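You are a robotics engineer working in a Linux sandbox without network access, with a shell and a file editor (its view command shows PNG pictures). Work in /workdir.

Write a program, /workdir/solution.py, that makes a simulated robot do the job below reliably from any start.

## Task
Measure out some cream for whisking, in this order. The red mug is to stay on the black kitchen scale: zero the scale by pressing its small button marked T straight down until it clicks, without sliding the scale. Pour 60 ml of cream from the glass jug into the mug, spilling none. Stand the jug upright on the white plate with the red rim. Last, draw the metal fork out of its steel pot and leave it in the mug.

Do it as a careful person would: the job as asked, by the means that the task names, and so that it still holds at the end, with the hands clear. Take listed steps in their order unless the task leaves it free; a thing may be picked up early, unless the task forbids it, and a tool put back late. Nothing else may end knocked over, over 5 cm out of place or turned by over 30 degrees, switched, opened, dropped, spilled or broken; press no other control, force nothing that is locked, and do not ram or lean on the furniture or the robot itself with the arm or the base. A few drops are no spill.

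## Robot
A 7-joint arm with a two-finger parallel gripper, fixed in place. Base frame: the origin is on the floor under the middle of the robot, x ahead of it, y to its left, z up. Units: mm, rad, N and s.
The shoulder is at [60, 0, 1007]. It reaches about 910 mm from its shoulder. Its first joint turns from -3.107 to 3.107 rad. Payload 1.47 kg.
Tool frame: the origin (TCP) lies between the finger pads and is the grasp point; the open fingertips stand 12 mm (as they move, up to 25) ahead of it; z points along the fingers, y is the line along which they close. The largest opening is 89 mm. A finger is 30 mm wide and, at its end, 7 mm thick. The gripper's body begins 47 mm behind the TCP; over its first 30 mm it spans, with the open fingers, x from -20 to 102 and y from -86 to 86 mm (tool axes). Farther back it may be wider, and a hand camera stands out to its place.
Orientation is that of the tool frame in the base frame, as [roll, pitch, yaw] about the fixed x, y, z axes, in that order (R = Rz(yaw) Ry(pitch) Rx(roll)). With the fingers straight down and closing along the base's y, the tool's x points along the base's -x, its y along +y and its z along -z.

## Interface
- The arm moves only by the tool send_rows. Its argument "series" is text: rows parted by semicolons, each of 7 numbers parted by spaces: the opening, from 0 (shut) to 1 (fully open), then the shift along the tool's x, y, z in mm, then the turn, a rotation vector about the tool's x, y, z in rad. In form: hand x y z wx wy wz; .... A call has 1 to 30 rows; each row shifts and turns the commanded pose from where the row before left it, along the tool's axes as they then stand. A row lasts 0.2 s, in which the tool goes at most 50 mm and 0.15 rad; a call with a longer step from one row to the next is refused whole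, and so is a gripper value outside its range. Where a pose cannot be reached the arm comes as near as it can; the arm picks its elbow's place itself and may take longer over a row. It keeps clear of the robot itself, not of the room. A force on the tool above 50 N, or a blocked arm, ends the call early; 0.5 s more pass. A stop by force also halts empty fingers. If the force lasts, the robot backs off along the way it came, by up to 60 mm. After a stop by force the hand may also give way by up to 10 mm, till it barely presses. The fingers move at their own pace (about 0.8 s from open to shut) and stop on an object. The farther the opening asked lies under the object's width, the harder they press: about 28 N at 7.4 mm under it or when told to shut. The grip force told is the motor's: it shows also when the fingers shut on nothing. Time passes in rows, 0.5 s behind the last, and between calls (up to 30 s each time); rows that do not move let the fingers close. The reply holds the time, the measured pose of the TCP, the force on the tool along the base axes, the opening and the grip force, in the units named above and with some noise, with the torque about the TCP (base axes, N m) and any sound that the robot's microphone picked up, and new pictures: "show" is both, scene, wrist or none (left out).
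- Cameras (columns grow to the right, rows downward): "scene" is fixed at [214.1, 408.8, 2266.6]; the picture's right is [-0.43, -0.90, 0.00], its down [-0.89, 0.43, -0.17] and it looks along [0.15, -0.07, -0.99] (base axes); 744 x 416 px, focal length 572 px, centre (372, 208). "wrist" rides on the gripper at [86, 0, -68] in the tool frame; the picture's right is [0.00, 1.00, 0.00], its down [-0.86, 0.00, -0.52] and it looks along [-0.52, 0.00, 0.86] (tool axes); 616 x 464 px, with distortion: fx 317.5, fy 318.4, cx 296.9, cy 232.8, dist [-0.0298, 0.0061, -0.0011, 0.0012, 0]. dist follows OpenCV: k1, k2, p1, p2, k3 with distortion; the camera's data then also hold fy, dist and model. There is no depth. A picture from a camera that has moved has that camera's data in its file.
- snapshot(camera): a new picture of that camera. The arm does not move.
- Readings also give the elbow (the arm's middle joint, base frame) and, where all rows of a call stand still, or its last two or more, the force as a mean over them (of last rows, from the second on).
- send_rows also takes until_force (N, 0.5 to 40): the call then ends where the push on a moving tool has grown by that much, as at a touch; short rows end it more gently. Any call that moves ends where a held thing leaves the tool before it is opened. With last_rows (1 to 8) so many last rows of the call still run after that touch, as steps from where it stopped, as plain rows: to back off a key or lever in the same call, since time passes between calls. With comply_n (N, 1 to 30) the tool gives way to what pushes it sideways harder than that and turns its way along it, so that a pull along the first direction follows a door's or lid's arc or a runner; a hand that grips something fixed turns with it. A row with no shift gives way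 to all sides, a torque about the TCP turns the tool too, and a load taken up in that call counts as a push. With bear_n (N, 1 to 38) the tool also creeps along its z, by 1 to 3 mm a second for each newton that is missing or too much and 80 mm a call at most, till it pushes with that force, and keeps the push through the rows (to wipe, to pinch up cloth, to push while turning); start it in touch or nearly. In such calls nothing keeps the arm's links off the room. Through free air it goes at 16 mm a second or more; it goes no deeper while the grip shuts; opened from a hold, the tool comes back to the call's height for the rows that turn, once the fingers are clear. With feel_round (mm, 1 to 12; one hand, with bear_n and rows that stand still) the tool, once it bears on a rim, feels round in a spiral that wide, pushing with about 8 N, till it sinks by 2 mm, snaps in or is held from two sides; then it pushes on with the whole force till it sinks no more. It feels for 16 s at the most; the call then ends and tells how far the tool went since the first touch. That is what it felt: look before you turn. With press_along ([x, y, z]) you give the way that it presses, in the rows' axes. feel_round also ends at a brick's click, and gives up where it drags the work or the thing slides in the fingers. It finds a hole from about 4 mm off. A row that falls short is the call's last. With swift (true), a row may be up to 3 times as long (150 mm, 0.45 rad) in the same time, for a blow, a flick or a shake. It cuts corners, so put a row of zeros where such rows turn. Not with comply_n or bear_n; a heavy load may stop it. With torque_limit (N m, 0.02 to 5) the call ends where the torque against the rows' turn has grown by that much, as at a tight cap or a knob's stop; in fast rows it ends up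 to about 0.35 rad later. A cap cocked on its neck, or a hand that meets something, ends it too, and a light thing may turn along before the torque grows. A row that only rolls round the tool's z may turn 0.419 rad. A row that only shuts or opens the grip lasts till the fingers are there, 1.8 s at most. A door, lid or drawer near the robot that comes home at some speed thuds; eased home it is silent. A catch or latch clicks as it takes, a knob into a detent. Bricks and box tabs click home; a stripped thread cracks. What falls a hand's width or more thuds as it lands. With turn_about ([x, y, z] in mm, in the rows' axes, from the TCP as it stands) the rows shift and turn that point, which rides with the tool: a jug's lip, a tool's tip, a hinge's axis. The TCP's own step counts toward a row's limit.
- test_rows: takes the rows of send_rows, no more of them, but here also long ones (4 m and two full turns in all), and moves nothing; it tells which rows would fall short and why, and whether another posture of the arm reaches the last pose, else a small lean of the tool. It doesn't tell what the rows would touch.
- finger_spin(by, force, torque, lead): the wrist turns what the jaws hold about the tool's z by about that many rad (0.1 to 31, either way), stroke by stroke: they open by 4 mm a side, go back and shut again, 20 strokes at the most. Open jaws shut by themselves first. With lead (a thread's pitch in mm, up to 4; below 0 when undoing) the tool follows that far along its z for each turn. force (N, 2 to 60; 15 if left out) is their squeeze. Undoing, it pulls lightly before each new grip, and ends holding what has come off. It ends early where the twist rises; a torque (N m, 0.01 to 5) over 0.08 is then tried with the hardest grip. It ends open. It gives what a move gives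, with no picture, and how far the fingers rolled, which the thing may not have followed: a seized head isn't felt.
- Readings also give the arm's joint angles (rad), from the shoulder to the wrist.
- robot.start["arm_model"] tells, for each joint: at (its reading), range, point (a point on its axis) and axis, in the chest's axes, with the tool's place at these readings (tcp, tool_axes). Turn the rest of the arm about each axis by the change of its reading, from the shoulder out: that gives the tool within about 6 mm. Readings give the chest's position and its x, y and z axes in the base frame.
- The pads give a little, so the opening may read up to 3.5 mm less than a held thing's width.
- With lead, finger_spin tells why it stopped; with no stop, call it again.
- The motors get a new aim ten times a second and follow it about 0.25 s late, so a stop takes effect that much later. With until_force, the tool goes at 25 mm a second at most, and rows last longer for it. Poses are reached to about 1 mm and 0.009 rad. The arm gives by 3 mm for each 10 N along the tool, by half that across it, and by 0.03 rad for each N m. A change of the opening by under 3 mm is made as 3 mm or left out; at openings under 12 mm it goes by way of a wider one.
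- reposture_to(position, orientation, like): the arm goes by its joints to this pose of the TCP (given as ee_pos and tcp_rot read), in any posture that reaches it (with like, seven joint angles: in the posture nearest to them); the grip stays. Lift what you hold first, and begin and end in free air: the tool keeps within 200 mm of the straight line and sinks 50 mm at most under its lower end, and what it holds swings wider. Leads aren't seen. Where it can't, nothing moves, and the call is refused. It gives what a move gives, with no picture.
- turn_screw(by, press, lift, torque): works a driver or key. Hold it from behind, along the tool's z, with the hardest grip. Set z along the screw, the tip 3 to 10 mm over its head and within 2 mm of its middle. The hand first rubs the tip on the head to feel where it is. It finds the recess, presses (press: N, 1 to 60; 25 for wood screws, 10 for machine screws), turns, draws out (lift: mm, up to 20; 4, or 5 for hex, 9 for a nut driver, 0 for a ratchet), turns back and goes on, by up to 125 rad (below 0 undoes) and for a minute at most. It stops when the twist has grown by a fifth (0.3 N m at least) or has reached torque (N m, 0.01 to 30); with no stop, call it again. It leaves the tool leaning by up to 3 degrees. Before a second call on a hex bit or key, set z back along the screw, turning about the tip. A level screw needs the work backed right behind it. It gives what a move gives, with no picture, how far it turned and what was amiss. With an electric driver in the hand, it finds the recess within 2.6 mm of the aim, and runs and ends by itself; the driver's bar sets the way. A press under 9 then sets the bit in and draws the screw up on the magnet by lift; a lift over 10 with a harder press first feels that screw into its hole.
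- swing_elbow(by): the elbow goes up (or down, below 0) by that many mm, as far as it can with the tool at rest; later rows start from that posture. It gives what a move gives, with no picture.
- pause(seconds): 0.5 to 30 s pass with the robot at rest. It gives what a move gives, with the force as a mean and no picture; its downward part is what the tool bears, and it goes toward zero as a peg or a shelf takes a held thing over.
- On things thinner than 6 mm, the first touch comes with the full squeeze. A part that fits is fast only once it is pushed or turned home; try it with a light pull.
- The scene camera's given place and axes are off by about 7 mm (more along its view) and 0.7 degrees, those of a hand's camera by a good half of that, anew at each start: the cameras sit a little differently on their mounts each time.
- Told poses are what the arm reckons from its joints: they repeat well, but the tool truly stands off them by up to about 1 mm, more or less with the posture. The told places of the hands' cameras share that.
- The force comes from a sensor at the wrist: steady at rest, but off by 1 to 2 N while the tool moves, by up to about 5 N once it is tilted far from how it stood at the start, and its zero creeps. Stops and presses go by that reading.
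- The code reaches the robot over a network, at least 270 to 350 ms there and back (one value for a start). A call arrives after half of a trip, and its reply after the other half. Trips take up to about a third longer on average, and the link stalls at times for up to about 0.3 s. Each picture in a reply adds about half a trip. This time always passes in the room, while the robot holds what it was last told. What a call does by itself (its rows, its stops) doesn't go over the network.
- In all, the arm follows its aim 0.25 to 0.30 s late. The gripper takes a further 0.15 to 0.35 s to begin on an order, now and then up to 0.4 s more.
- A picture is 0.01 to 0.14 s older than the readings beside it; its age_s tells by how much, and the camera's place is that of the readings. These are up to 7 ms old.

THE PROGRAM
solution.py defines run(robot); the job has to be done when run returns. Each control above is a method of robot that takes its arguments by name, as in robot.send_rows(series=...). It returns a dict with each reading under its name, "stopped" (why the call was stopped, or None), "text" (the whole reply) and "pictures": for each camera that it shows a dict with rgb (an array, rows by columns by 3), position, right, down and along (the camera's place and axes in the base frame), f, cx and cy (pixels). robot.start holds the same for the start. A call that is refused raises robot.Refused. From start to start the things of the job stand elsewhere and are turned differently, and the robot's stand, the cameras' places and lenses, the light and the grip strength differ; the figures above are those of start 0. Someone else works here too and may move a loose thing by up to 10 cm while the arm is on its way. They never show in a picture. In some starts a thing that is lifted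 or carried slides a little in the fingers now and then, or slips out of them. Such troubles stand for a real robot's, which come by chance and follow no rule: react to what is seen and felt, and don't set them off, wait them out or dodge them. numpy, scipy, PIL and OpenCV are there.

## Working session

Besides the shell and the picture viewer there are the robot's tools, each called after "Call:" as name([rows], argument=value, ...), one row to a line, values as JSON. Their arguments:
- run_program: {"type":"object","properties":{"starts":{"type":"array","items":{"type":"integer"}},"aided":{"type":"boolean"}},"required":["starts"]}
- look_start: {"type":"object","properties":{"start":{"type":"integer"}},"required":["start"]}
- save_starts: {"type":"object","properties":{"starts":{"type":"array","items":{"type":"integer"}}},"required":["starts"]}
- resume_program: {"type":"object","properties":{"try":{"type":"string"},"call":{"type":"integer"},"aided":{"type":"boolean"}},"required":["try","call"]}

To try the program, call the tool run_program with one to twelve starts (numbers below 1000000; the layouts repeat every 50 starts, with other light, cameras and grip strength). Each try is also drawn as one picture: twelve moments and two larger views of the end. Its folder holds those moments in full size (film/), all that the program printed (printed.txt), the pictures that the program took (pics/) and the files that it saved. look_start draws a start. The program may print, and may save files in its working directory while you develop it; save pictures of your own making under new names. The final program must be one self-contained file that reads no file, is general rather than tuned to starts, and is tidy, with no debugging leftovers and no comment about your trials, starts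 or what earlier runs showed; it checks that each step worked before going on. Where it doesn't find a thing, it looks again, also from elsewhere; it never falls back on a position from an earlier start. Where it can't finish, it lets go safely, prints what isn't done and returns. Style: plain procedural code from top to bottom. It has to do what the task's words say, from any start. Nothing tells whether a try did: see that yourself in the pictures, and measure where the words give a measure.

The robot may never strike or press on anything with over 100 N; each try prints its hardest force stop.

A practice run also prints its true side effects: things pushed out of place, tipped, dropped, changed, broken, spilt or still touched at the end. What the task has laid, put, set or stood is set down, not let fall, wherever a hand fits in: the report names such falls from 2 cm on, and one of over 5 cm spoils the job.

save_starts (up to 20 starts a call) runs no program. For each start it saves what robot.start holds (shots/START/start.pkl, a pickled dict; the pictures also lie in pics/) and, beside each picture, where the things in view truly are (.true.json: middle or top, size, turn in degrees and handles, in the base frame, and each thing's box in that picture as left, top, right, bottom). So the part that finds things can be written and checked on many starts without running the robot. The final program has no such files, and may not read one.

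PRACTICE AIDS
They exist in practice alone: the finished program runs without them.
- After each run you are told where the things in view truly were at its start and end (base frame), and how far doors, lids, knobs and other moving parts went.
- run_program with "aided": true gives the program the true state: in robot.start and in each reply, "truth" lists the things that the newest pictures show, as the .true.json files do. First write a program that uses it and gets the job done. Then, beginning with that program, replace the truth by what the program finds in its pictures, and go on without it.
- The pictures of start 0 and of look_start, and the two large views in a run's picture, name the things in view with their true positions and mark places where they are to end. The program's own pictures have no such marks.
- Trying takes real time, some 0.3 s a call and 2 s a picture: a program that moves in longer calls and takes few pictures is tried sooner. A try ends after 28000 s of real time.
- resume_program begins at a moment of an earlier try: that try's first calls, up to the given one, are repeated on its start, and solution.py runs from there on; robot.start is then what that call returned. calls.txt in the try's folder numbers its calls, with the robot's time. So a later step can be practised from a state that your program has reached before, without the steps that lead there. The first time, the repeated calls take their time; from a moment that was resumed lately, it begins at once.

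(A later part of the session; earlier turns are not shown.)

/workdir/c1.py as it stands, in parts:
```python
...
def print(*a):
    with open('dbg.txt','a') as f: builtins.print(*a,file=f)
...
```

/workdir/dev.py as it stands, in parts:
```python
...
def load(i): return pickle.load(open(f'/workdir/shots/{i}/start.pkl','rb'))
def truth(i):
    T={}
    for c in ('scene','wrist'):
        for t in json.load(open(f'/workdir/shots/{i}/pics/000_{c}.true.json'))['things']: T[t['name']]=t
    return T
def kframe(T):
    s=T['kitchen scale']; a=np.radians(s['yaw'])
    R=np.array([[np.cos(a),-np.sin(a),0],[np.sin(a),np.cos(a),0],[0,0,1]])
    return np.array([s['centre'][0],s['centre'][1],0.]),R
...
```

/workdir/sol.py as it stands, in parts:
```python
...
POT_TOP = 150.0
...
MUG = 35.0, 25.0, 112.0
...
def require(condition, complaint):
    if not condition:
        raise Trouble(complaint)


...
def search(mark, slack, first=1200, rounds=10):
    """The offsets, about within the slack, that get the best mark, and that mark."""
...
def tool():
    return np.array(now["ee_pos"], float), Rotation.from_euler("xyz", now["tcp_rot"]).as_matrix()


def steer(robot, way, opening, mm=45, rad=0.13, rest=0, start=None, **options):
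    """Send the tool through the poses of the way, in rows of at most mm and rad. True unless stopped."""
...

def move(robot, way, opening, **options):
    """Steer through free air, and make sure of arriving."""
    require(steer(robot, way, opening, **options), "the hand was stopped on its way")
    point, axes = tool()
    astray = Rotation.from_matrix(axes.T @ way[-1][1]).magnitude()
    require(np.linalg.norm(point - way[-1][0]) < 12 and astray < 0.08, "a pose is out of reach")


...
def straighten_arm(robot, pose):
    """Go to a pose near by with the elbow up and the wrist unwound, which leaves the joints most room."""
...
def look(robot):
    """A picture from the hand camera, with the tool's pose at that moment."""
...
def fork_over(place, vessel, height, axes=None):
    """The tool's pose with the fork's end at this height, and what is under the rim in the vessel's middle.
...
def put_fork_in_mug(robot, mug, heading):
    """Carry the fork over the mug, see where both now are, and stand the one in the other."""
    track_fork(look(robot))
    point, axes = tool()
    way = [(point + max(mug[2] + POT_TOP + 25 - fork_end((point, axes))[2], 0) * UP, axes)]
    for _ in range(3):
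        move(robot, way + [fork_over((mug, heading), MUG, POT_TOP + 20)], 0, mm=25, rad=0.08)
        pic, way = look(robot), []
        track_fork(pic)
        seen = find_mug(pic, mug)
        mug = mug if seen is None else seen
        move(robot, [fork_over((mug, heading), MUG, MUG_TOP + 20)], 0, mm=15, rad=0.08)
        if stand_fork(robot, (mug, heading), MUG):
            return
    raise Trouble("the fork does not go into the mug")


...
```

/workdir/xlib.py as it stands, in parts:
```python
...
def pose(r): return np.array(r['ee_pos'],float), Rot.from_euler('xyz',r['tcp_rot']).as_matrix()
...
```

Call:
run_program(starts=[3,39,31,38,10,13,5,17,36,12,7,35], aided=true)

```text
start 3: the program ran to its end; ended at 191 s after 77 calls; force stops 0; side effects: none; picture: runs/032_start3/film.png
truly, at the start (base frame, mm): kitchen scale tare button middle [374.0, 169.0, 889.0], slid to -0.0 (shut 0.0, open 2.0); cream jug middle [323.0, 505.0, 935.0], turned -79.0 degrees; mug middle [422.0, 295.0, 934.0], turned 45.0 degrees; dessert plate middle [506.0, 56.0, 882.0], turned 58.0 degrees; fork middle [516.0, 508.0, 964.0], turned -101.0 degrees; kitchen scale middle [396.0, 269.0, 879.0], turned -45.0 degrees; wooden spoon middle [597.0, 407.0, 1028.0], turned -16.0 degrees; copper saucepan middle [544.0, 615.0, 1422.0], turned -135.0 degrees; wooden spatula middle [603.0, 447.0, 1029.0], turned 65.0 degrees
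truly, at the end (base frame, mm): kitchen scale tare button middle [374.0, 169.0, 889.0], slid to -0.0 (shut 0.0, open 2.0); cream jug middle [323.0, 505.0, 935.0], turned -79.0 degrees; mug middle [422.0, 295.0, 934.0], turned 45.0 degrees; dessert plate middle [506.0, 56.0, 882.0], turned 58.0 degrees; fork middle [400.0, 253.0, 973.0], turned -107.0 degrees; kitchen scale middle [396.0, 269.0, 879.0], turned -45.0 degrees; wooden spoon middle [597.0, 407.0, 1028.0], turned 120.0 degrees; wooden spatula middle [603.0, 447.0, 1029.0], turned 65.0 degrees; utensil pot middle [587.0, 417.0, 955.0], turned -45.0 degrees; utensil pot middle [516.0, 515.0, 945.0], turned -44.0 degrees
truly, parts that move: kitchen scale tare button slides from 0 (shut) to 2 (open) mm: -0 at the start, -0 to -0 on the way, -0 at the end
beta -20
the fork was badly held and is back in its pot
All done.

start 39: the program ran to its end; ended at 132 s after 57 calls; force stops 0; side effects: none; picture: runs/032_start39/film.png
truly, at the start (base frame, mm): kitchen scale tare button middle [339.0, 204.0, 889.0], slid to -0.0 (shut 0.0, open 2.0); cream jug middle [181.0, 459.0, 935.0], turned -165.0 degrees; mug middle [387.0, 330.0, 934.0], turned 45.0 degrees; dessert plate middle [499.0, 143.0, 882.0], turned 130.0 degrees; fork middle [480.0, 543.0, 964.0], turned -101.0 degrees; kitchen scale middle [361.0, 304.0, 879.0], turned -45.0 degrees; wooden spoon middle [562.0, 443.0, 1028.0], turned -16.0 degrees
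truly, at the end (base frame, mm): kitchen scale tare button middle [339.0, 204.0, 889.0], slid to -0.0 (shut 0.0, open 2.0); cream jug middle [181.0, 459.0, 935.0], turned -165.0 degrees; mug middle [387.0, 330.0, 934.0], turned 45.0 degrees; dessert plate middle [499.0, 143.0, 882.0], turned 130.0 degrees; fork middle [382.0, 343.0, 974.0], turned 72.0 degrees; kitchen scale middle [361.0, 304.0, 879.0], turned -45.0 degrees; wooden spoon middle [562.0, 443.0, 1028.0], turned 122.0 degrees; wooden spatula middle [567.0, 483.0, 1029.0], turned 65.0 degrees; utensil pot middle [552.0, 453.0, 955.0], turned -45.0 degrees; utensil pot middle [481.0, 552.0, 945.0], turned -45.0 degrees
truly, parts that move: kitchen scale tare button slides from 0 (shut) to 2 (open) mm: -0 at the start, -0 to -0 on the way, -0 at the end
beta -10
All done.

start 31: the program ran to its end; ended at 129 s after 57 calls; force stops 0; side effects: none; picture: runs/032_start31/film.png
truly, at the start (base frame, mm): kitchen scale tare button middle [409.0, 204.0, 889.0], slid to -0.0 (shut 0.0, open 2.0); cream jug middle [353.0, 539.0, 935.0], turned -58.0 degrees; mug middle [458.0, 330.0, 934.0], turned 45.0 degrees; dessert plate middle [540.0, 72.0, 882.0], turned 180.0 degrees; fork middle [551.0, 543.0, 964.0], turned -101.0 degrees; kitchen scale middle [431.0, 304.0, 879.0], turned -45.0 degrees; wooden spoon middle [633.0, 442.0, 1028.0], turned -16.0 degrees
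truly, at the end (base frame, mm): kitchen scale tare button middle [409.0, 204.0, 889.0], slid to -0.0 (shut 0.0, open 2.0); cream jug middle [353.0, 539.0, 935.0], turned -58.0 degrees; mug middle [458.0, 330.0, 934.0], turned 45.0 degrees; dessert plate middle [540.0, 72.0, 882.0], turned 180.0 degrees; fork middle [452.0, 343.0, 974.0], turned 73.0 degrees; kitchen scale middle [431.0, 304.0, 879.0], turned -45.0 degrees; wooden spoon middle [633.0, 442.0, 1028.0], turned 122.0 degrees; wooden spatula middle [638.0, 482.0, 1029.0], turned 65.0 degrees; utensil pot middle [622.0, 452.0, 955.0], turned -45.0 degrees; dishwasher program dial middle [284.0, 185.0, 752.0], turned to 0.0 degrees (shut 0.0, open 240.0); utensil pot middle [552.0, 552.0, 945.0], turned -46.0 degrees
truly, parts that move: kitchen scale tare button slides from 0 (shut) to 2 (open) mm: -0 at the start, -0 to -0 on the way, -0 at the end; dishwasher program dial turns from 0 (shut) to 240 (open) degrees: 0 at the start, 0 to 0 on the way, 0 at the end
beta 0
All done.

start 38: the program ran to its end; ended at 119 s after 56 calls; force stops 0; side effects: none; picture: runs/032_start38/film.png
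truly, at the start (base frame, mm): kitchen scale tare button middle [374.0, 240.0, 889.0], slid to -0.0 (shut 0.0, open 2.0); cream jug middle [262.0, 479.0, 935.0], turned -54.0 degrees; mug middle [422.0, 366.0, 934.0], turned 45.0 degrees; dessert plate middle [546.0, 109.0, 882.0], turned 153.0 degrees; fork middle [516.0, 578.0, 964.0], turned -101.0 degrees; kitchen scale middle [396.0, 339.0, 879.0], turned -45.0 degrees
truly, at the end (base frame, mm): kitchen scale tare button middle [374.0, 240.0, 889.0], slid to -0.0 (shut 0.0, open 2.0); cream jug middle [262.0, 479.0, 935.0], turned -54.0 degrees; mug middle [422.0, 366.0, 934.0], turned 45.0 degrees; dessert plate middle [546.0, 109.0, 882.0], turned 153.0 degrees; fork middle [400.0, 324.0, 973.0], turned -107.0 degrees; kitchen scale middle [396.0, 339.0, 879.0], turned -45.0 degrees; wooden spoon middle [597.0, 478.0, 1028.0], turned 120.0 degrees; wooden spatula middle [603.0, 518.0, 1029.0], turned 65.0 degrees; utensil pot middle [587.0, 488.0, 955.0], turned -45.0 degrees; utensil pot middle [516.0, 587.0, 945.0], turned -45.0 degrees
truly, parts that move: kitchen scale tare button slides from 0 (shut) to 2 (open) mm: -0 at the start, -0 to -0 on the way, -0 at the end
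beta -30
All done.

start 10: the program ran to its end; ended at 188 s after 78 calls; force stops 0; side effects: none; picture: runs/032_start10/film.png
truly, at the start (base frame, mm): kitchen scale tare button middle [374.0, 240.0, 889.0], slid to -0.0 (shut 0.0, open 2.0); cream jug middle [240.0, 513.0, 935.0], turned 153.0 degrees; mug middle [422.0, 365.0, 934.0], turned 45.0 degrees; dessert plate middle [523.0, 66.0, 882.0], turned 22.0 degrees; fork middle [516.0, 578.0, 964.0], turned -101.0 degrees; kitchen scale middle [396.0, 339.0, 879.0], turned -45.0 degrees; wooden spoon middle [597.0, 478.0, 1028.0], turned -16.0 degrees
truly, at the end (base frame, mm): kitchen scale tare button middle [374.0, 240.0, 889.0], slid to -0.0 (shut 0.0, open 2.0); cream jug middle [240.0, 513.0, 935.0], turned 153.0 degrees; mug middle [422.0, 365.0, 934.0], turned 45.0 degrees; dessert plate middle [523.0, 66.0, 882.0], turned 22.0 degrees; fork middle [399.0, 324.0, 973.0], turned -109.0 degrees; kitchen scale middle [396.0, 339.0, 879.0], turned -45.0 degrees; wooden spoon middle [597.0, 477.0, 1028.0], turned 121.0 degrees; wooden spatula middle [602.0, 517.0, 1029.0], turned 66.0 degrees; utensil pot middle [587.0, 487.0, 955.0], turned -44.0 degrees; utensil pot middle [536.0, 594.0, 945.0], turned -58.0 degrees
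truly, parts that move: kitchen scale tare button slides from 0 (shut) to 2 (open) mm: -0 at the start, -0 to -0 on the way, -0 at the end
beta 10
the fork was badly held and is back in its pot
All done.

start 13: the program ran to its end; ended at 184 s after 77 calls; force stops 0; side effects: none; picture: runs/032_start13/film.png
truly, at the start (base frame, mm): kitchen scale tare button middle [374.0, 240.0, 889.0], slid to -0.0 (shut 0.0, open 2.0); cream jug middle [155.0, 387.0, 935.0], turned 49.0 degrees; mug middle [422.0, 365.0, 934.0], turned 45.0 degrees; dessert plate middle [586.0, 175.0, 882.0], turned 43.0 degrees; fork middle [516.0, 578.0, 964.0], turned -101.0 degrees; kitchen scale middle [396.0, 339.0, 879.0], turned -45.0 degrees
truly, at the end (base frame, mm): kitchen scale tare button middle [374.0, 240.0, 889.0], slid to -0.0 (shut 0.0, open 2.0); cream jug middle [155.0, 387.0, 935.0], turned 49.0 degrees; mug middle [422.0, 366.0, 934.0], turned 45.0 degrees; dessert plate middle [586.0, 175.0, 882.0], turned 43.0 degrees; fork middle [399.0, 324.0, 973.0], turned -108.0 degrees; kitchen scale middle [396.0, 339.0, 879.0], turned -45.0 degrees; wooden spoon middle [597.0, 480.0, 1028.0], turned 121.0 degrees; wooden spatula middle [605.0, 519.0, 1029.0], turned 62.0 degrees; utensil pot middle [588.0, 490.0, 955.0], turned -48.0 degrees; utensil pot middle [517.0, 589.0, 945.0], turned -45.0 degrees
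truly, parts that move: kitchen scale tare button slides from 0 (shut) to 2 (open) mm: -0 at the start, -0 to -0 on the way, -0 at the end
beta -15
the fork was badly held and is back in its pot
All done.

start 5: the program ran to its end; ended at 121 s after 56 calls; force stops 0; side effects: none; picture: runs/032_start5/film.png
truly, at the start (base frame, mm): kitchen scale tare button middle [339.0, 275.0, 889.0], slid to -0.0 (shut 0.0, open 2.0); cream jug middle [262.0, 625.0, 935.0], turned -15.0 degrees; mug middle [387.0, 401.0, 934.0], turned 45.0 degrees; dessert plate middle [559.0, 184.0, 882.0], turned 161.0 degrees; fork middle [480.0, 613.0, 964.0], turned -101.0 degrees; kitchen scale middle [361.0, 375.0, 879.0], turned -45.0 degrees
truly, at the end (base frame, mm): kitchen scale tare button middle [339.0, 275.0, 889.0], slid to -0.0 (shut 0.0, open 2.0); cream jug middle [262.0, 625.0, 935.0], turned -15.0 degrees; mug middle [387.0, 401.0, 934.0], turned 45.0 degrees; dessert plate middle [559.0, 184.0, 882.0], turned 161.0 degrees; fork middle [365.0, 359.0, 973.0], turned -105.0 degrees; kitchen scale middle [361.0, 375.0, 879.0], turned -45.0 degrees; wooden spoon middle [581.0, 504.0, 1027.0], turned -27.0 degrees; wooden spatula middle [568.0, 554.0, 1029.0], turned 64.0 degrees; utensil pot middle [552.0, 524.0, 955.0], turned -46.0 degrees; utensil pot middle [481.0, 622.0, 945.0], turned -45.0 degrees
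truly, parts that move: kitchen scale tare button slides from 0 (shut) to 2 (open) mm: -0 at the start, -0 to -0 on the way, -0 at the end
beta -25
All done.

start 17: the program ran to its end; ended at 117 s after 56 calls; force stops 0; side effects: none; picture: runs/032_start17/film.png
truly, at the start (base frame, mm): kitchen scale tare button middle [409.0, 204.0, 889.0], slid to -0.0 (shut 0.0, open 2.0); cream jug middle [336.0, 516.0, 935.0], turned 2.0 degrees; mug middle [458.0, 330.0, 934.0], turned 45.0 degrees; dessert plate middle [552.0, 88.0, 882.0], turned 114.0 degrees; fork middle [551.0, 543.0, 964.0], turned -101.0 degrees; kitchen scale middle [431.0, 304.0, 879.0], turned -45.0 degrees; front right burner knob middle [0.0, 470.0, 786.0], turned to 0.0 degrees (shut 0.0, open 170.0)
truly, at the end (base frame, mm): kitchen scale tare button middle [409.0, 204.0, 889.0], slid to -0.0 (shut 0.0, open 2.0); cream jug middle [336.0, 516.0, 935.0], turned 2.0 degrees; mug middle [457.0, 330.0, 934.0], turned 45.0 degrees; dessert plate middle [552.0, 88.0, 882.0], turned 114.0 degrees; fork middle [435.0, 289.0, 973.0], turned -111.0 degrees; kitchen scale middle [431.0, 304.0, 879.0], turned -45.0 degrees; wooden spoon middle [651.0, 432.0, 1026.0], turned -30.0 degrees; wooden spatula middle [638.0, 483.0, 1029.0], turned 64.0 degrees; utensil pot middle [622.0, 453.0, 955.0], turned -45.0 degrees; utensil pot middle [552.0, 551.0, 945.0], turned -45.0 degrees
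truly, parts that move: kitchen scale tare button slides from 0 (shut) to 2 (open) mm: -0 at the start, -0 to -0 on the way, -0 at the end; front right burner knob turns from 0 (shut) to 170 (open) degrees: 0 at the start, 0 to 0 on the way, 0 at the end
beta -35
All done.

start 36: the program ran to its end; ended at 130 s after 57 calls; force stops 0; side effects: wooden spoon was pushed out of place; picture: runs/032_start36/film.png
truly, at the start (base frame, mm): kitchen scale tare button middle [339.0, 275.0, 889.0], slid to -0.0 (shut 0.0, open 2.0); cream jug middle [200.0, 523.0, 935.0], turned 148.0 degrees; mug middle [387.0, 401.0, 934.0], turned 45.0 degrees; dessert plate middle [485.0, 153.0, 882.0], turned 145.0 degrees; fork middle [480.0, 613.0, 964.0], turned -101.0 degrees; kitchen scale middle [361.0, 375.0, 879.0], turned -45.0 degrees
truly, at the end (base frame, mm): kitchen scale tare button middle [339.0, 275.0, 889.0], slid to -0.0 (shut 0.0, open 2.0); cream jug middle [200.0, 523.0, 935.0], turned 148.0 degrees; mug middle [387.0, 401.0, 934.0], turned 45.0 degrees; dessert plate middle [485.0, 153.0, 882.0], turned 145.0 degrees; fork middle [384.0, 413.0, 974.0], turned 70.0 degrees; kitchen scale middle [361.0, 375.0, 879.0], turned -45.0 degrees; wooden spoon middle [574.0, 505.0, 1017.0], turned -65.0 degrees; wooden spatula middle [566.0, 553.0, 1029.0], turned 64.0 degrees; utensil pot middle [551.0, 523.0, 955.0], turned -45.0 degrees; utensil pot middle [481.0, 622.0, 945.0], turned -45.0 degrees
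truly, parts that move: kitchen scale tare button slides from 0 (shut) to 2 (open) mm: -0 at the start, -0 to -0 on the way, -0 at the end
beta 20
All done.

start 12: the program ran to its end; ended at 233 s after 96 calls; force stops 0; side effects: none; picture: runs/032_start12/film.png
truly, at the start (base frame, mm): kitchen scale tare button middle [409.0, 275.0, 889.0], slid to -0.0 (shut 0.0, open 2.0); cream jug middle [185.0, 443.0, 935.0], turned -20.0 degrees; mug middle [458.0, 401.0, 934.0], turned 45.0 degrees; dessert plate middle [608.0, 245.0, 882.0], turned 128.0 degrees; fork middle [551.0, 613.0, 964.0], turned -101.0 degrees; kitchen scale middle [431.0, 375.0, 879.0], turned -45.0 degrees
truly, at the end (base frame, mm): kitchen scale tare button middle [409.0, 275.0, 889.0], slid to -0.0 (shut 0.0, open 2.0); cream jug middle [185.0, 443.0, 935.0], turned -20.0 degrees; mug middle [458.0, 401.0, 934.0], turned 45.0 degrees; dessert plate middle [608.0, 245.0, 882.0], turned 128.0 degrees; fork middle [477.0, 517.0, 887.0], turned 94.0 degrees; kitchen scale middle [431.0, 375.0, 879.0], turned -45.0 degrees; wooden spoon middle [633.0, 514.0, 1028.0], turned 120.0 degrees; wooden spatula middle [639.0, 554.0, 1029.0], turned 63.0 degrees; utensil pot middle [547.0, 627.0, 945.0], turned -48.0 degrees; utensil pot middle [623.0, 525.0, 955.0], turned -47.0 degrees; copper saucepan middle [580.0, 721.0, 1422.0], turned -135.0 degrees; copper saucepan middle [410.0, 890.0, 1520.0], turned -135.0 degrees
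truly, parts that move: kitchen scale tare button slides from 0 (shut) to 2 (open) mm: -0 at the start, -0 to -0 on the way, -0 at the end
beta -18
a pose is out of reach
the fork is not to be seen in its pot
the fingers missed the fork
the fork is not to be seen in its pot
the fork is not to be seen in its pot
CUT

start 7: the program ran to its end; ended at 127 s after 57 calls; force stops 0; side effects: none; picture: runs/032_start7/film.png
truly, at the start (base frame, mm): kitchen scale tare button middle [374.0, 240.0, 889.0], slid to -0.0 (shut 0.0, open 2.0); cream jug middle [246.0, 552.0, 935.0], turned -175.0 degrees; mug middle [422.0, 366.0, 934.0], turned 45.0 degrees; dessert plate middle [554.0, 149.0, 882.0], turned 59.0 degrees; fork middle [516.0, 578.0, 964.0], turned -101.0 degrees; kitchen scale middle [396.0, 339.0, 879.0], turned -45.0 degrees
truly, at the end (base frame, mm): kitchen scale tare button middle [374.0, 240.0, 889.0], slid to -0.0 (shut 0.0, open 2.0); cream jug middle [246.0, 552.0, 935.0], turned -175.0 degrees; mug middle [422.0, 364.0, 934.0], turned 46.0 degrees; dessert plate middle [554.0, 149.0, 882.0], turned 59.0 degrees; fork middle [417.0, 376.0, 974.0], turned 71.0 degrees; kitchen scale middle [396.0, 339.0, 879.0], turned -45.0 degrees; wooden spoon middle [597.0, 478.0, 1028.0], turned 124.0 degrees; wooden spatula middle [603.0, 518.0, 1029.0], turned 64.0 degrees; utensil pot middle [587.0, 488.0, 955.0], turned -45.0 degrees; utensil pot middle [516.0, 587.0, 945.0], turned -45.0 degrees
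truly, parts that move: kitchen scale tare button slides from 0 (shut) to 2 (open) mm: -0 at the start, -0 to -0 on the way, -0 at the end
beta -5
All done.

start 35: the program ran to its end; ended at 117 s after 56 calls; force stops 0; side effects: none; picture: runs/032_start35/film.png
truly, at the start (base frame, mm): kitchen scale tare button middle [339.0, 275.0, 889.0], slid to -0.0 (shut 0.0, open 2.0); cream jug middle [259.0, 569.0, 935.0], turned -165.0 degrees; mug middle [387.0, 401.0, 934.0], turned 45.0 degrees; dessert plate middle [584.0, 249.0, 882.0], turned -153.0 degrees; fork middle [480.0, 613.0, 964.0], turned -101.0 degrees; kitchen scale middle [361.0, 375.0, 879.0], turned -45.0 degrees; wooden spoon middle [562.0, 513.0, 1028.0], turned -16.0 degrees
truly, at the end (base frame, mm): kitchen scale tare button middle [339.0, 275.0, 889.0], slid to -0.0 (shut 0.0, open 2.0); cream jug middle [259.0, 569.0, 935.0], turned -165.0 degrees; mug middle [387.0, 401.0, 934.0], turned 45.0 degrees; dessert plate middle [584.0, 249.0, 882.0], turned -153.0 degrees; fork middle [364.0, 359.0, 973.0], turned -107.0 degrees; kitchen scale middle [361.0, 375.0, 879.0], turned -45.0 degrees; wooden spoon middle [562.0, 513.0, 1028.0], turned 122.0 degrees; wooden spatula middle [567.0, 553.0, 1029.0], turned 65.0 degrees; utensil pot middle [552.0, 523.0, 955.0], turned -45.0 degrees; utensil pot middle [481.0, 622.0, 945.0], turned -45.0 degrees
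truly, parts that move: kitchen scale tare button slides from 0 (shut) to 2 (open) mm: -0 at the start, -0 to -0 on the way, -0 at the end
beta -40
All done.
```

```bash
cd /workdir && cat > n9.py <<'EOF'
import re,sys,glob,numpy as np
for d in sorted(glob.glob('runs/%s_start*'%sys.argv[1])):
    print('==',d[5:],open(d+'/printed.txt').readline().strip()); first=True; pot=None; n=0
    for l in open(d+'/dbg.txt'):
        l=l.strip()
        if l.startswith('fit_fork') and 'tip' in l:
            m=re.search(r'tip (\[.*?\]) down (\[.*?\]) across (\[.*?\]) (\[.*?\])',l); t,dn,ac,mk=[np.array(eval(x)) for x in m.groups()]; n+=1
            s='  fork u%.0f v%.0f z%.0f lean %.0f headingK %.0f mark %.2f'%((t[0]-t[1])*.707,(t[0]+t[1])*.707,t[2],np.degrees(np.arccos(-dn[2])),(np.degrees(np.arctan2(ac[0],-ac[1]))+45)%180,mk.max())
            if n>1: print(s,end='')
        elif n>1 and l.startswith('fork_grip'): print(' tilt',l.split('tilt')[-1])
        elif n>1 and l.startswith('track_fork'): print('    ',l[l.find('tip'):].split('cpu')[0])
        elif n>1 and (l.startswith('draw_fork') and '!!' in l): print('    ',l[:90])
        elif n>1 and l.startswith('# SHORT'): print('    ',l[:60],l[l.find('short')-30:][:150])
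    print()
EOF
python n9.py 032 | grep -v "^$"; sed -n '/^3[0-9] /p' runs/032_start12/calls_dbg.txt | cut -c1-200
```

```text
== 032_start10 beta 10
  fork u53 v12 z178 lean 28 headingK 17 mark 0.34 tilt  61
     draw_fork t106 p13 -> !! Trouble the fork was badly held and is back in its pot  cpu9.3
  fork u21 v-35 z201 lean 14 headingK 19 mark 0.13 tilt  34
     tip [11.8, -0.0, -18.6] swing 32
     tip [11.8, -0.0, -18.6] swing 32
     tip [11.8, -0.0, -18.6] swing 32
  fork u37 v-80 z181 lean 40 headingK 113 mark 0.88
== 032_start12 beta -18
  fork u58 v8 z190 lean 23 headingK 21 mark 0.33 tilt  61
     tip [11.3, 0.0, 11.1] swing 76
     tip [11.3, 0.0, 11.1] swing 76
     # SHORT 44 [482.8, 491.7, 1213.2] elbow: [228.9, 153.0, 1197 (row 8: the arm is stretched; short by 5.0 mm and 0.035 rad) | joints allow a turn about the tool's z of: [0.698, -5.411] | chest position: [0.1, 0.2,
  fork u-30 v30 z186 lean 24 headingK 34 mark 0.03     draw_fork t137 p19 -> !! Trouble the fork is not to be seen in its pot  cpu8.4
  fork u-13 v-42 z204 lean 8 headingK 161 mark 0.09 tilt  47
     draw_fork t179 p23 -> !! Trouble the fingers missed the fork  cpu8.6
  fork u-39 v26 z191 lean 23 headingK 36 mark 0.07     draw_fork t199 p27 -> !! Trouble the fork is not to be seen in its pot  cpu8.6
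  fork u-21 v-36 z200 lean 8 headingK 127 mark 0.04     draw_fork t225 p31 -> !! Trouble the fork is not to be seen in its pot  cpu8.2
== 032_start13 beta -15
  fork u53 v-15 z177 lean 28 headingK 166 mark 0.38 tilt  61
     draw_fork t104 p13 -> !! Trouble the fork was badly held and is back in its pot  cpu8.8
  fork u7 v-44 z199 lean 18 headingK 31 mark 0.26 tilt  28
     tip [8.1, -0.1, -13.2] swing 19 [0.75] 
     tip [9.2, -0.1, -14.2] swing 19 [0.68] 
     tip [9.5, -0.6, -10.6] swing 22 [0.73] 
  fork u40 v-81 z181 lean 41 headingK 116 mark 0.89
== 032_start17 beta -35
  fork u38 v-37 z181 lean 30 headingK 138 mark 0.36 tilt  29
     tip [-4.3, -0.2, 6.3] swing -0 [0.7] 
     tip [-0.2, -0.6, 0.4] swing 1 [0.64] 
     tip [1.2, -0.6, -0.2] swing 1 [0.76] 
  fork u35 v-79 z184 lean 37 headingK 109 mark 0.88
== 032_start3 beta -20
  fork u52 v-18 z177 lean 27 headingK 169 mark 0.37 tilt  62
     draw_fork t104 p13 -> !! Trouble the fork was badly held and is back in its pot  cpu10.0
  fork u4 v-38 z199 lean 11 headingK 19 mark 0.17 tilt  25
     tip [3.6, 0.0, -14.7] swing 16 [0.72] 
     tip [3.1, -0.1, -13.7] swing 16 [0.65] 
     tip [6.9, -0.2, -15.5] swing 17 [0.73] 
  fork u42 v-82 z184 lean 41 headingK 113 mark 0.90
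== 032_start31 beta 0
  fork u49 v16 z183 lean 26 headingK 21 mark 0.27 tilt  60
     tip [3.9, -0.0, 11.8] swing 86
     tip [3.9, -0.0, 11.8] swing 86
     tip [3.9, -0.0, 11.8] swing 86
  fork u-39 v74 z181 lean 35 headingK 119 mark 0.69
== 032_start35 beta -40
  fork u28 v-42 z183 lean 24 headingK 136 mark 0.35 tilt  25
     tip [-1.5, -0.3, -5.2] swing -3 [0.68] 
     tip [1.0, -0.5, -1.6] swing 3 [0.63] 
     tip [-3.2, -0.1, -3.3] swing -3 [0.69] 
  fork u40 v-78 z183 lean 36 headingK 136 mark 0.84
== 032_start36 beta 20
  fork u52 v16 z180 lean 27 headingK 17 mark 0.40 tilt  61
     tip [2.1, 0.0, 14.7] swing 81
     tip [2.1, 0.0, 14.7] swing 81
     tip [2.1, 0.0, 14.7] swing 81
  fork u-34 v75 z183 lean 33 headingK 107 mark 0.81
== 032_start38 beta -30
  fork u37 v-43 z185 lean 31 headingK 131 mark 0.38 tilt  30
     tip [1.6, 0.0, 2.3] swing 1 [0.73] 
     tip [1.7, -0.1, 0.6] swing 1 [0.63] 
     tip [0.1, 0.3, 3.1] swing 1 [0.68] 
  fork u41 v-79 z177 lean 38 headingK 127 mark 0.87
== 032_start39 beta -10
  fork u52 v3 z184 lean 24 headingK 175 mark 0.23 tilt  60
     tip [5.3, -0.0, 11.8] swing 82
     tip [5.3, -0.0, 11.8] swing 82
     tip [5.3, -0.0, 11.8] swing 82
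  fork u-39 v76 z179 lean 36 headingK 110 mark 0.78
== 032_start5 beta -25
  fork u40 v-33 z185 lean 28 headingK 143 mark 0.50 tilt  29
     tip [-4.8, 0.3, 2.9] swing 0 [0.7] 
     tip [-1.7, 0.8, -1.7] swing 1 [0.63] 
     tip [-0.2, -0.2, -3.2] swing 1 [0.78] 
  fork u44 v-81 z185 lean 41 headingK 116 mark 0.89
== 032_start7 beta -5
  fork u52 v1 z183 lean 24 headingK 7 mark 0.28 tilt  61
     tip [3.9, 0.0, 13.2] swing 79
     tip [3.9, 0.0, 13.2] swing 79
     tip [3.9, 0.0, 13.2] swing 79
  fork u-40 v78 z178 lean 38 headingK 116 mark 0.75
30 send_rows 69.4 [493.6, 487.6, 1129.7] [-0.2, 1.2, 0.4] [-0.13, -0.03, -0.09] 44.4 0.1 [ 1.1  0.1 -0.3  1.8  0.6  0.5 -0.8] [108.0, 59.9, 1295.0] None None
32 send_rows 72.8 [416.3, 652.5, 1089.2] [0.1, 1.0, 1.0] [-0.12, 0.09, -0.11] 44.4 0.0 [ 1.7  0.6 -0.7  1.4 -0.3  0.6  0.9] [68.2, 198.8, 1228.0] None None
34 send_rows 75.9 [498.1, 584.9, 1126.2] [0.0, 0.8, 0.4] [-0.11, 0.01, -0.05] 44.4 0.1 [ 1.2  0.6 -0.3  1.1  0.1  1.   0.1] [155.1, 174.0, 1228.8] None None
36 send_rows 87.7 [537.2, 585.5, 1077.7] [0.4, 0.9, 1.5] [-0.07, 0.2, -0.12] 41.2 0.1 [ 1.7  0.8 -1.1  1.4 -0.2  0.5  1.5] [68.9, 232.7, 1192.1] None None
37 send_rows 90.5 [577.7, 595.4, 1054.7] [0.3, 1.0, 1.7] [-0.07, 0.22, -0.13] 41.2 0.1 [ 1.6  0.9 -1.   1.3 -0.2  0.5  1.4] [105.0, 247.0, 1167.0] None None
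38 send_rows 92.8 [577.9, 595.2, 1054.5] [-0.4, 1.2, 1.6] [-0.04, 0.21, -0.07] 22.4 28.5 [ 1.6  0.9 -1.   1.3 -0.2  0.5  1.4] [105.0, 247.0, 1167.0] None None
39 send_rows 98.5 [536.1, 593.3, 1084.4] [-0.7, 1.3, 0.3] [-0.09, -0.03, -0.16] 22.4 27.9 [ 1.1  1.  -0.9  1.3 -0.7 -1.1  1.2] [208.9, 220.1, 1140.8] None None
```

```bash
cd /workdir && sed -n '/^4[0-7] /p' runs/032_start12/calls_dbg.txt | cut -c1-200; grep SHORT runs/032_start12/dbg.txt | cut -c1-420; echo; sed -n '/^\(38\|39\|4[0-7]\) /p' runs/032_start7/calls_dbg.txt | cut -c1-170; python -c "
import dev; print([ (j['range']) for j in dev.load(12)['arm_model']['joints']] if 'joints' in dev.load(12)['arm_model'] else dev.load(12)['arm_model'])" | cut -c1-600; grep -l SHORT runs/0{27,28,29,30,31,32}*/dbg.txt
```

```text
40 send_rows 101.6 [529.3, 570.2, 1160.1] [-0.5, 1.5, 0.0] [-0.05, -0.03, -0.15] 22.4 27.8 [ 1.2  0.8 -1.   1.3 -0.8 -1.1  1.4] [197.1, 201.1, 1179.0] None None
42 send_rows 104.2 [529.2, 566.0, 1231.1] [-0.7, 1.5, 0.1] [-0.05, -0.03, -0.19] 22.4 28.1 [ 1.1  0.8 -1.   1.1 -1.  -1.   1.6] [211.1, 179.0, 1191.0] None None
44 send_rows 107.2 [482.8, 491.7, 1213.2] [-0.3, 1.2, -0.5] [-0.06, -0.06, -0.09] 22.4 27.5 [ 0.9  0.8 -1.1  0.6 -1.6 -1.3  2.3] [228.9, 153.0, 1197.9] None None
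45 send_rows 114.1 [482.5, 492.3, 1095.7] [-0.4, 1.1, -0.3] [-0.07, -0.06, -0.1] 22.4 27.7 [ 1.3  0.7 -1.1  1.4 -1.5 -1.1  1.7] [159.0, 178.0, 1224.1] None None
46 send_rows 116.7 [483.0, 492.4, 1071.2] [-0.6, 1.2, -0.1] [-0.1, -0.07, -0.12] 6.0 27.1 [ 1.3  0.7 -1.1  1.5 -1.5 -1.1  1.6] [158.0, 180.0, 1223.0] None stopped in row 9: the force on the tool chang
47 send_rows 118.9 [483.0, 492.4, 1071.3] [-0.7, 1.4, 0.3] [-0.11, -0.08, -0.14] 40.0 0.1 [ 1.3  0.7 -1.1  1.5 -1.5 -1.1  1.6] [158.0, 180.0, 1223.0] None None
 # SHORT 44 [482.8, 491.7, 1213.2] elbow: [228.9, 153.0, 1197.9] | out of reach, approached as far as the arm can: row 8 (row 8: the arm is stretched; short by 5.0 mm and 0.035 rad) | joints allow a turn about the tool's z of: [0.698, -5.411] | chest position: [0.1, 0.2, 1007.2] | chest axes: [[1.0, 0.0, 0.0], [0.0, 1.0, 0.0], [0.0, 0.0, 1.0]]

38 send_rows 84.0 [541.5, 554.3, 1053.9] [-0.6, 0.1, -0.8] [-0.06, -0.14, -0.02] 24.0 21.1 [ 1.4  0.8 -0.6  1.1 -0.7  1.   1.9] [120.1, 231.0, 1184.1] None None
39 send_rows 91.6 [507.6, 558.7, 1088.7] [-2.8, 0.2, 0.0] [-0.08, -0.01, -0.41] 24.0 20.9 [ 1.1  0.7 -0.7  1.6 -0.8 -1.1  0.9] [190.0, 188.0, 1198.2] None None
40 send_rows 94.0 [500.7, 534.1, 1168.4] [-3.1, 0.2, -0.3] [-0.03, -0.02, -0.44] 24.0 21.0 [ 1.1  0.6 -0.7  1.6 -1.  -1.   1.1] [172.9, 154.9, 1235.1] None None
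42 send_rows 96.5 [499.3, 534.0, 1239.3] [-2.7, -0.1, -0.4] [-0.03, -0.04, -0.39] 24.0 21.2 [ 1.1  0.5 -0.7  1.4 -1.2 -0.9  1.3] [174.2, 138.1, 1244.9] None None
44 send_rows 99.6 [433.8, 430.3, 1215.1] [-1.5, 0.3, 0.2] [-0.1, -0.12, -0.17] 24.0 20.5 [ 1.2  0.4 -1.   1.1 -2.1 -1.2  2.2] [155.1, 122.8, 1261.2] None None
46 send_rows 101.9 [430.8, 430.4, 1175.0] [-1.6, 0.0, 0.0] [-0.05, -0.14, -0.18] 24.0 20.8 [ 1.3  0.4 -1.   1.3 -2.1 -1.1  2.1] [137.1, 117.0, 1270.2] None None
47 send_rows 106.2 [427.0, 411.3, 1090.7] [-2.2, 0.0, 0.0] [-0.05, -0.19, -0.22] 24.0 21.2 [ 1.4  0.2 -1.   1.7 -2.1 -0.9  1.8] [122.0, 85.0, 1284.8] None None
{'at': [1.5591, -0.17558, 0.01344, 1.48877, 0.00192, 1.8305, -1.57184], 'range': [[-3.05433, 3.05433], [-2.02458, 2.05949], [-3.05433, 3.05433], [-0.05236, 3.15905], [-3.05433, 3.05433], [-1.65806, 3.10669], [-3.05433, 3.05433]], 'point': [[60.0, 0.0, 0.0], [60.0, 0.0, 0.0], [59.4, -51.2, 288.5], [59.3, 0.5, 297.7], [58.5, 311.9, 459.9], [58.5, 311.9, 459.9], [58.4, 387.7, 362.7]], 'axis': [[0.0, 0.0, 1.0], [-0.9999, 0.0117, 0.0], [-0.0021, -0.1747, 0.9846], [-1.0, -0.0014, -0.0023], [-0.002, 0.967, 0.2548], [-1.0, -0.0019, -0.0005], [0.0005, -0.0021, -1.0]], 'slides': [False, False, False, Fa
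runs/032_start12/dbg.txt
runs/032_start36/dbg.txt
```

View /workdir/runs/032_start36/film.png

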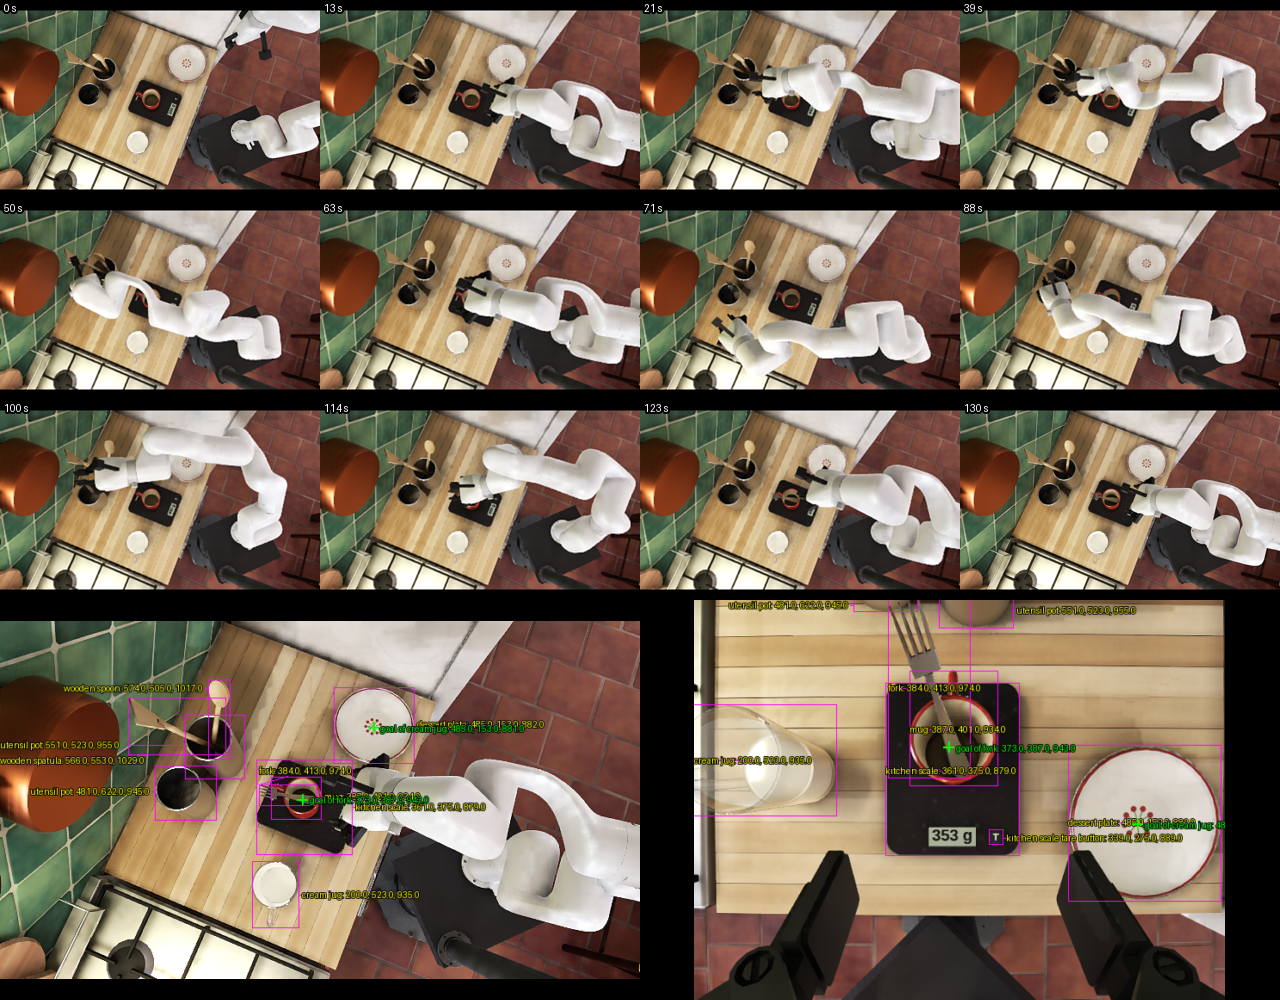

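```bash
cd /workdir && python - <<'EOF'
s=open('sol.py').read()
s=s.replace('''        move(robot, way + [fork_over((mug, heading), MUG, POT_TOP + 20)], 0, mm=25, rad=0.08)
        pic, way = look(robot), []
''','''        above = fork_over((mug, heading), MUG, POT_TOP + 20)
        require(steer(robot, way + [above], 0, mm=25, rad=0.08), "the hand was stopped on its way")
        if not arrived(above):
            straighten_arm(robot, above)        # a wrist that is bent backward shortens the reach
        pic, way = look(robot), []
''')
s=s.replace('''def move(robot, way, opening, **options):
    """Steer through free air, and make sure of arriving."""
    require(steer(robot, way, opening, **options), "the hand was stopped on its way")
    point, axes = tool()
    astray = Rotation.from_matrix(axes.T @ way[-1][1]).magnitude()
    require(np.linalg.norm(point - way[-1][0]) < 12 and astray < 0.08, "a pose is out of reach")
''','''def arrived(pose):
    point, axes = tool()
    return np.linalg.norm(point - pose[0]) < 12 and Rotation.from_matrix(axes.T @ pose[1]).magnitude() < 0.08


def move(robot, way, opening, **options):
    """Steer through free air, and make sure of arriving."""
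    require(steer(robot, way, opening, **options), "the hand was stopped on its way")
    require(arrived(way[-1]), "a pose is out of reach")
''')
open('sol.py','w').write(s)
EOF
python - <<'EOF'
import dev,numpy as np
L=[]
for i in range(40):
    T=dev.truth(i); f=T.get('fork'); s=T['kitchen scale']
    o,K=dev.kframe(T); p=o+K@[-91,260,0]; L.append((round(np.hypot(p[0]-60,p[1])),i))
print(sorted(L)[::-1])
EOF
```

```text
[(800, 37), (800, 34), (800, 6), (793, 28), (793, 27), (793, 25), (793, 21), (793, 14), (793, 12), (793, 4), (789, 9), (752, 36), (752, 35), (752, 33), (752, 32), (752, 30), (752, 26), (752, 19), (752, 8), (752, 5), (743, 38), (743, 22), (743, 13), (743, 11), (743, 10), (743, 7), (743, 2), (743, 0), (739, 31), (739, 23), (739, 18), (739, 17), (739, 1), (694, 39), (694, 29), (694, 16), (689, 20), (689, 3), (678, 24), (678, 15)]
```

```bash
cd /workdir && python g9.py 12:-18 37:0 34:10 6:-10 28:-15 9:0 14:-20 25:15 && python -c "import solution; print(len(solution.TAB))"
```

```text
8
```

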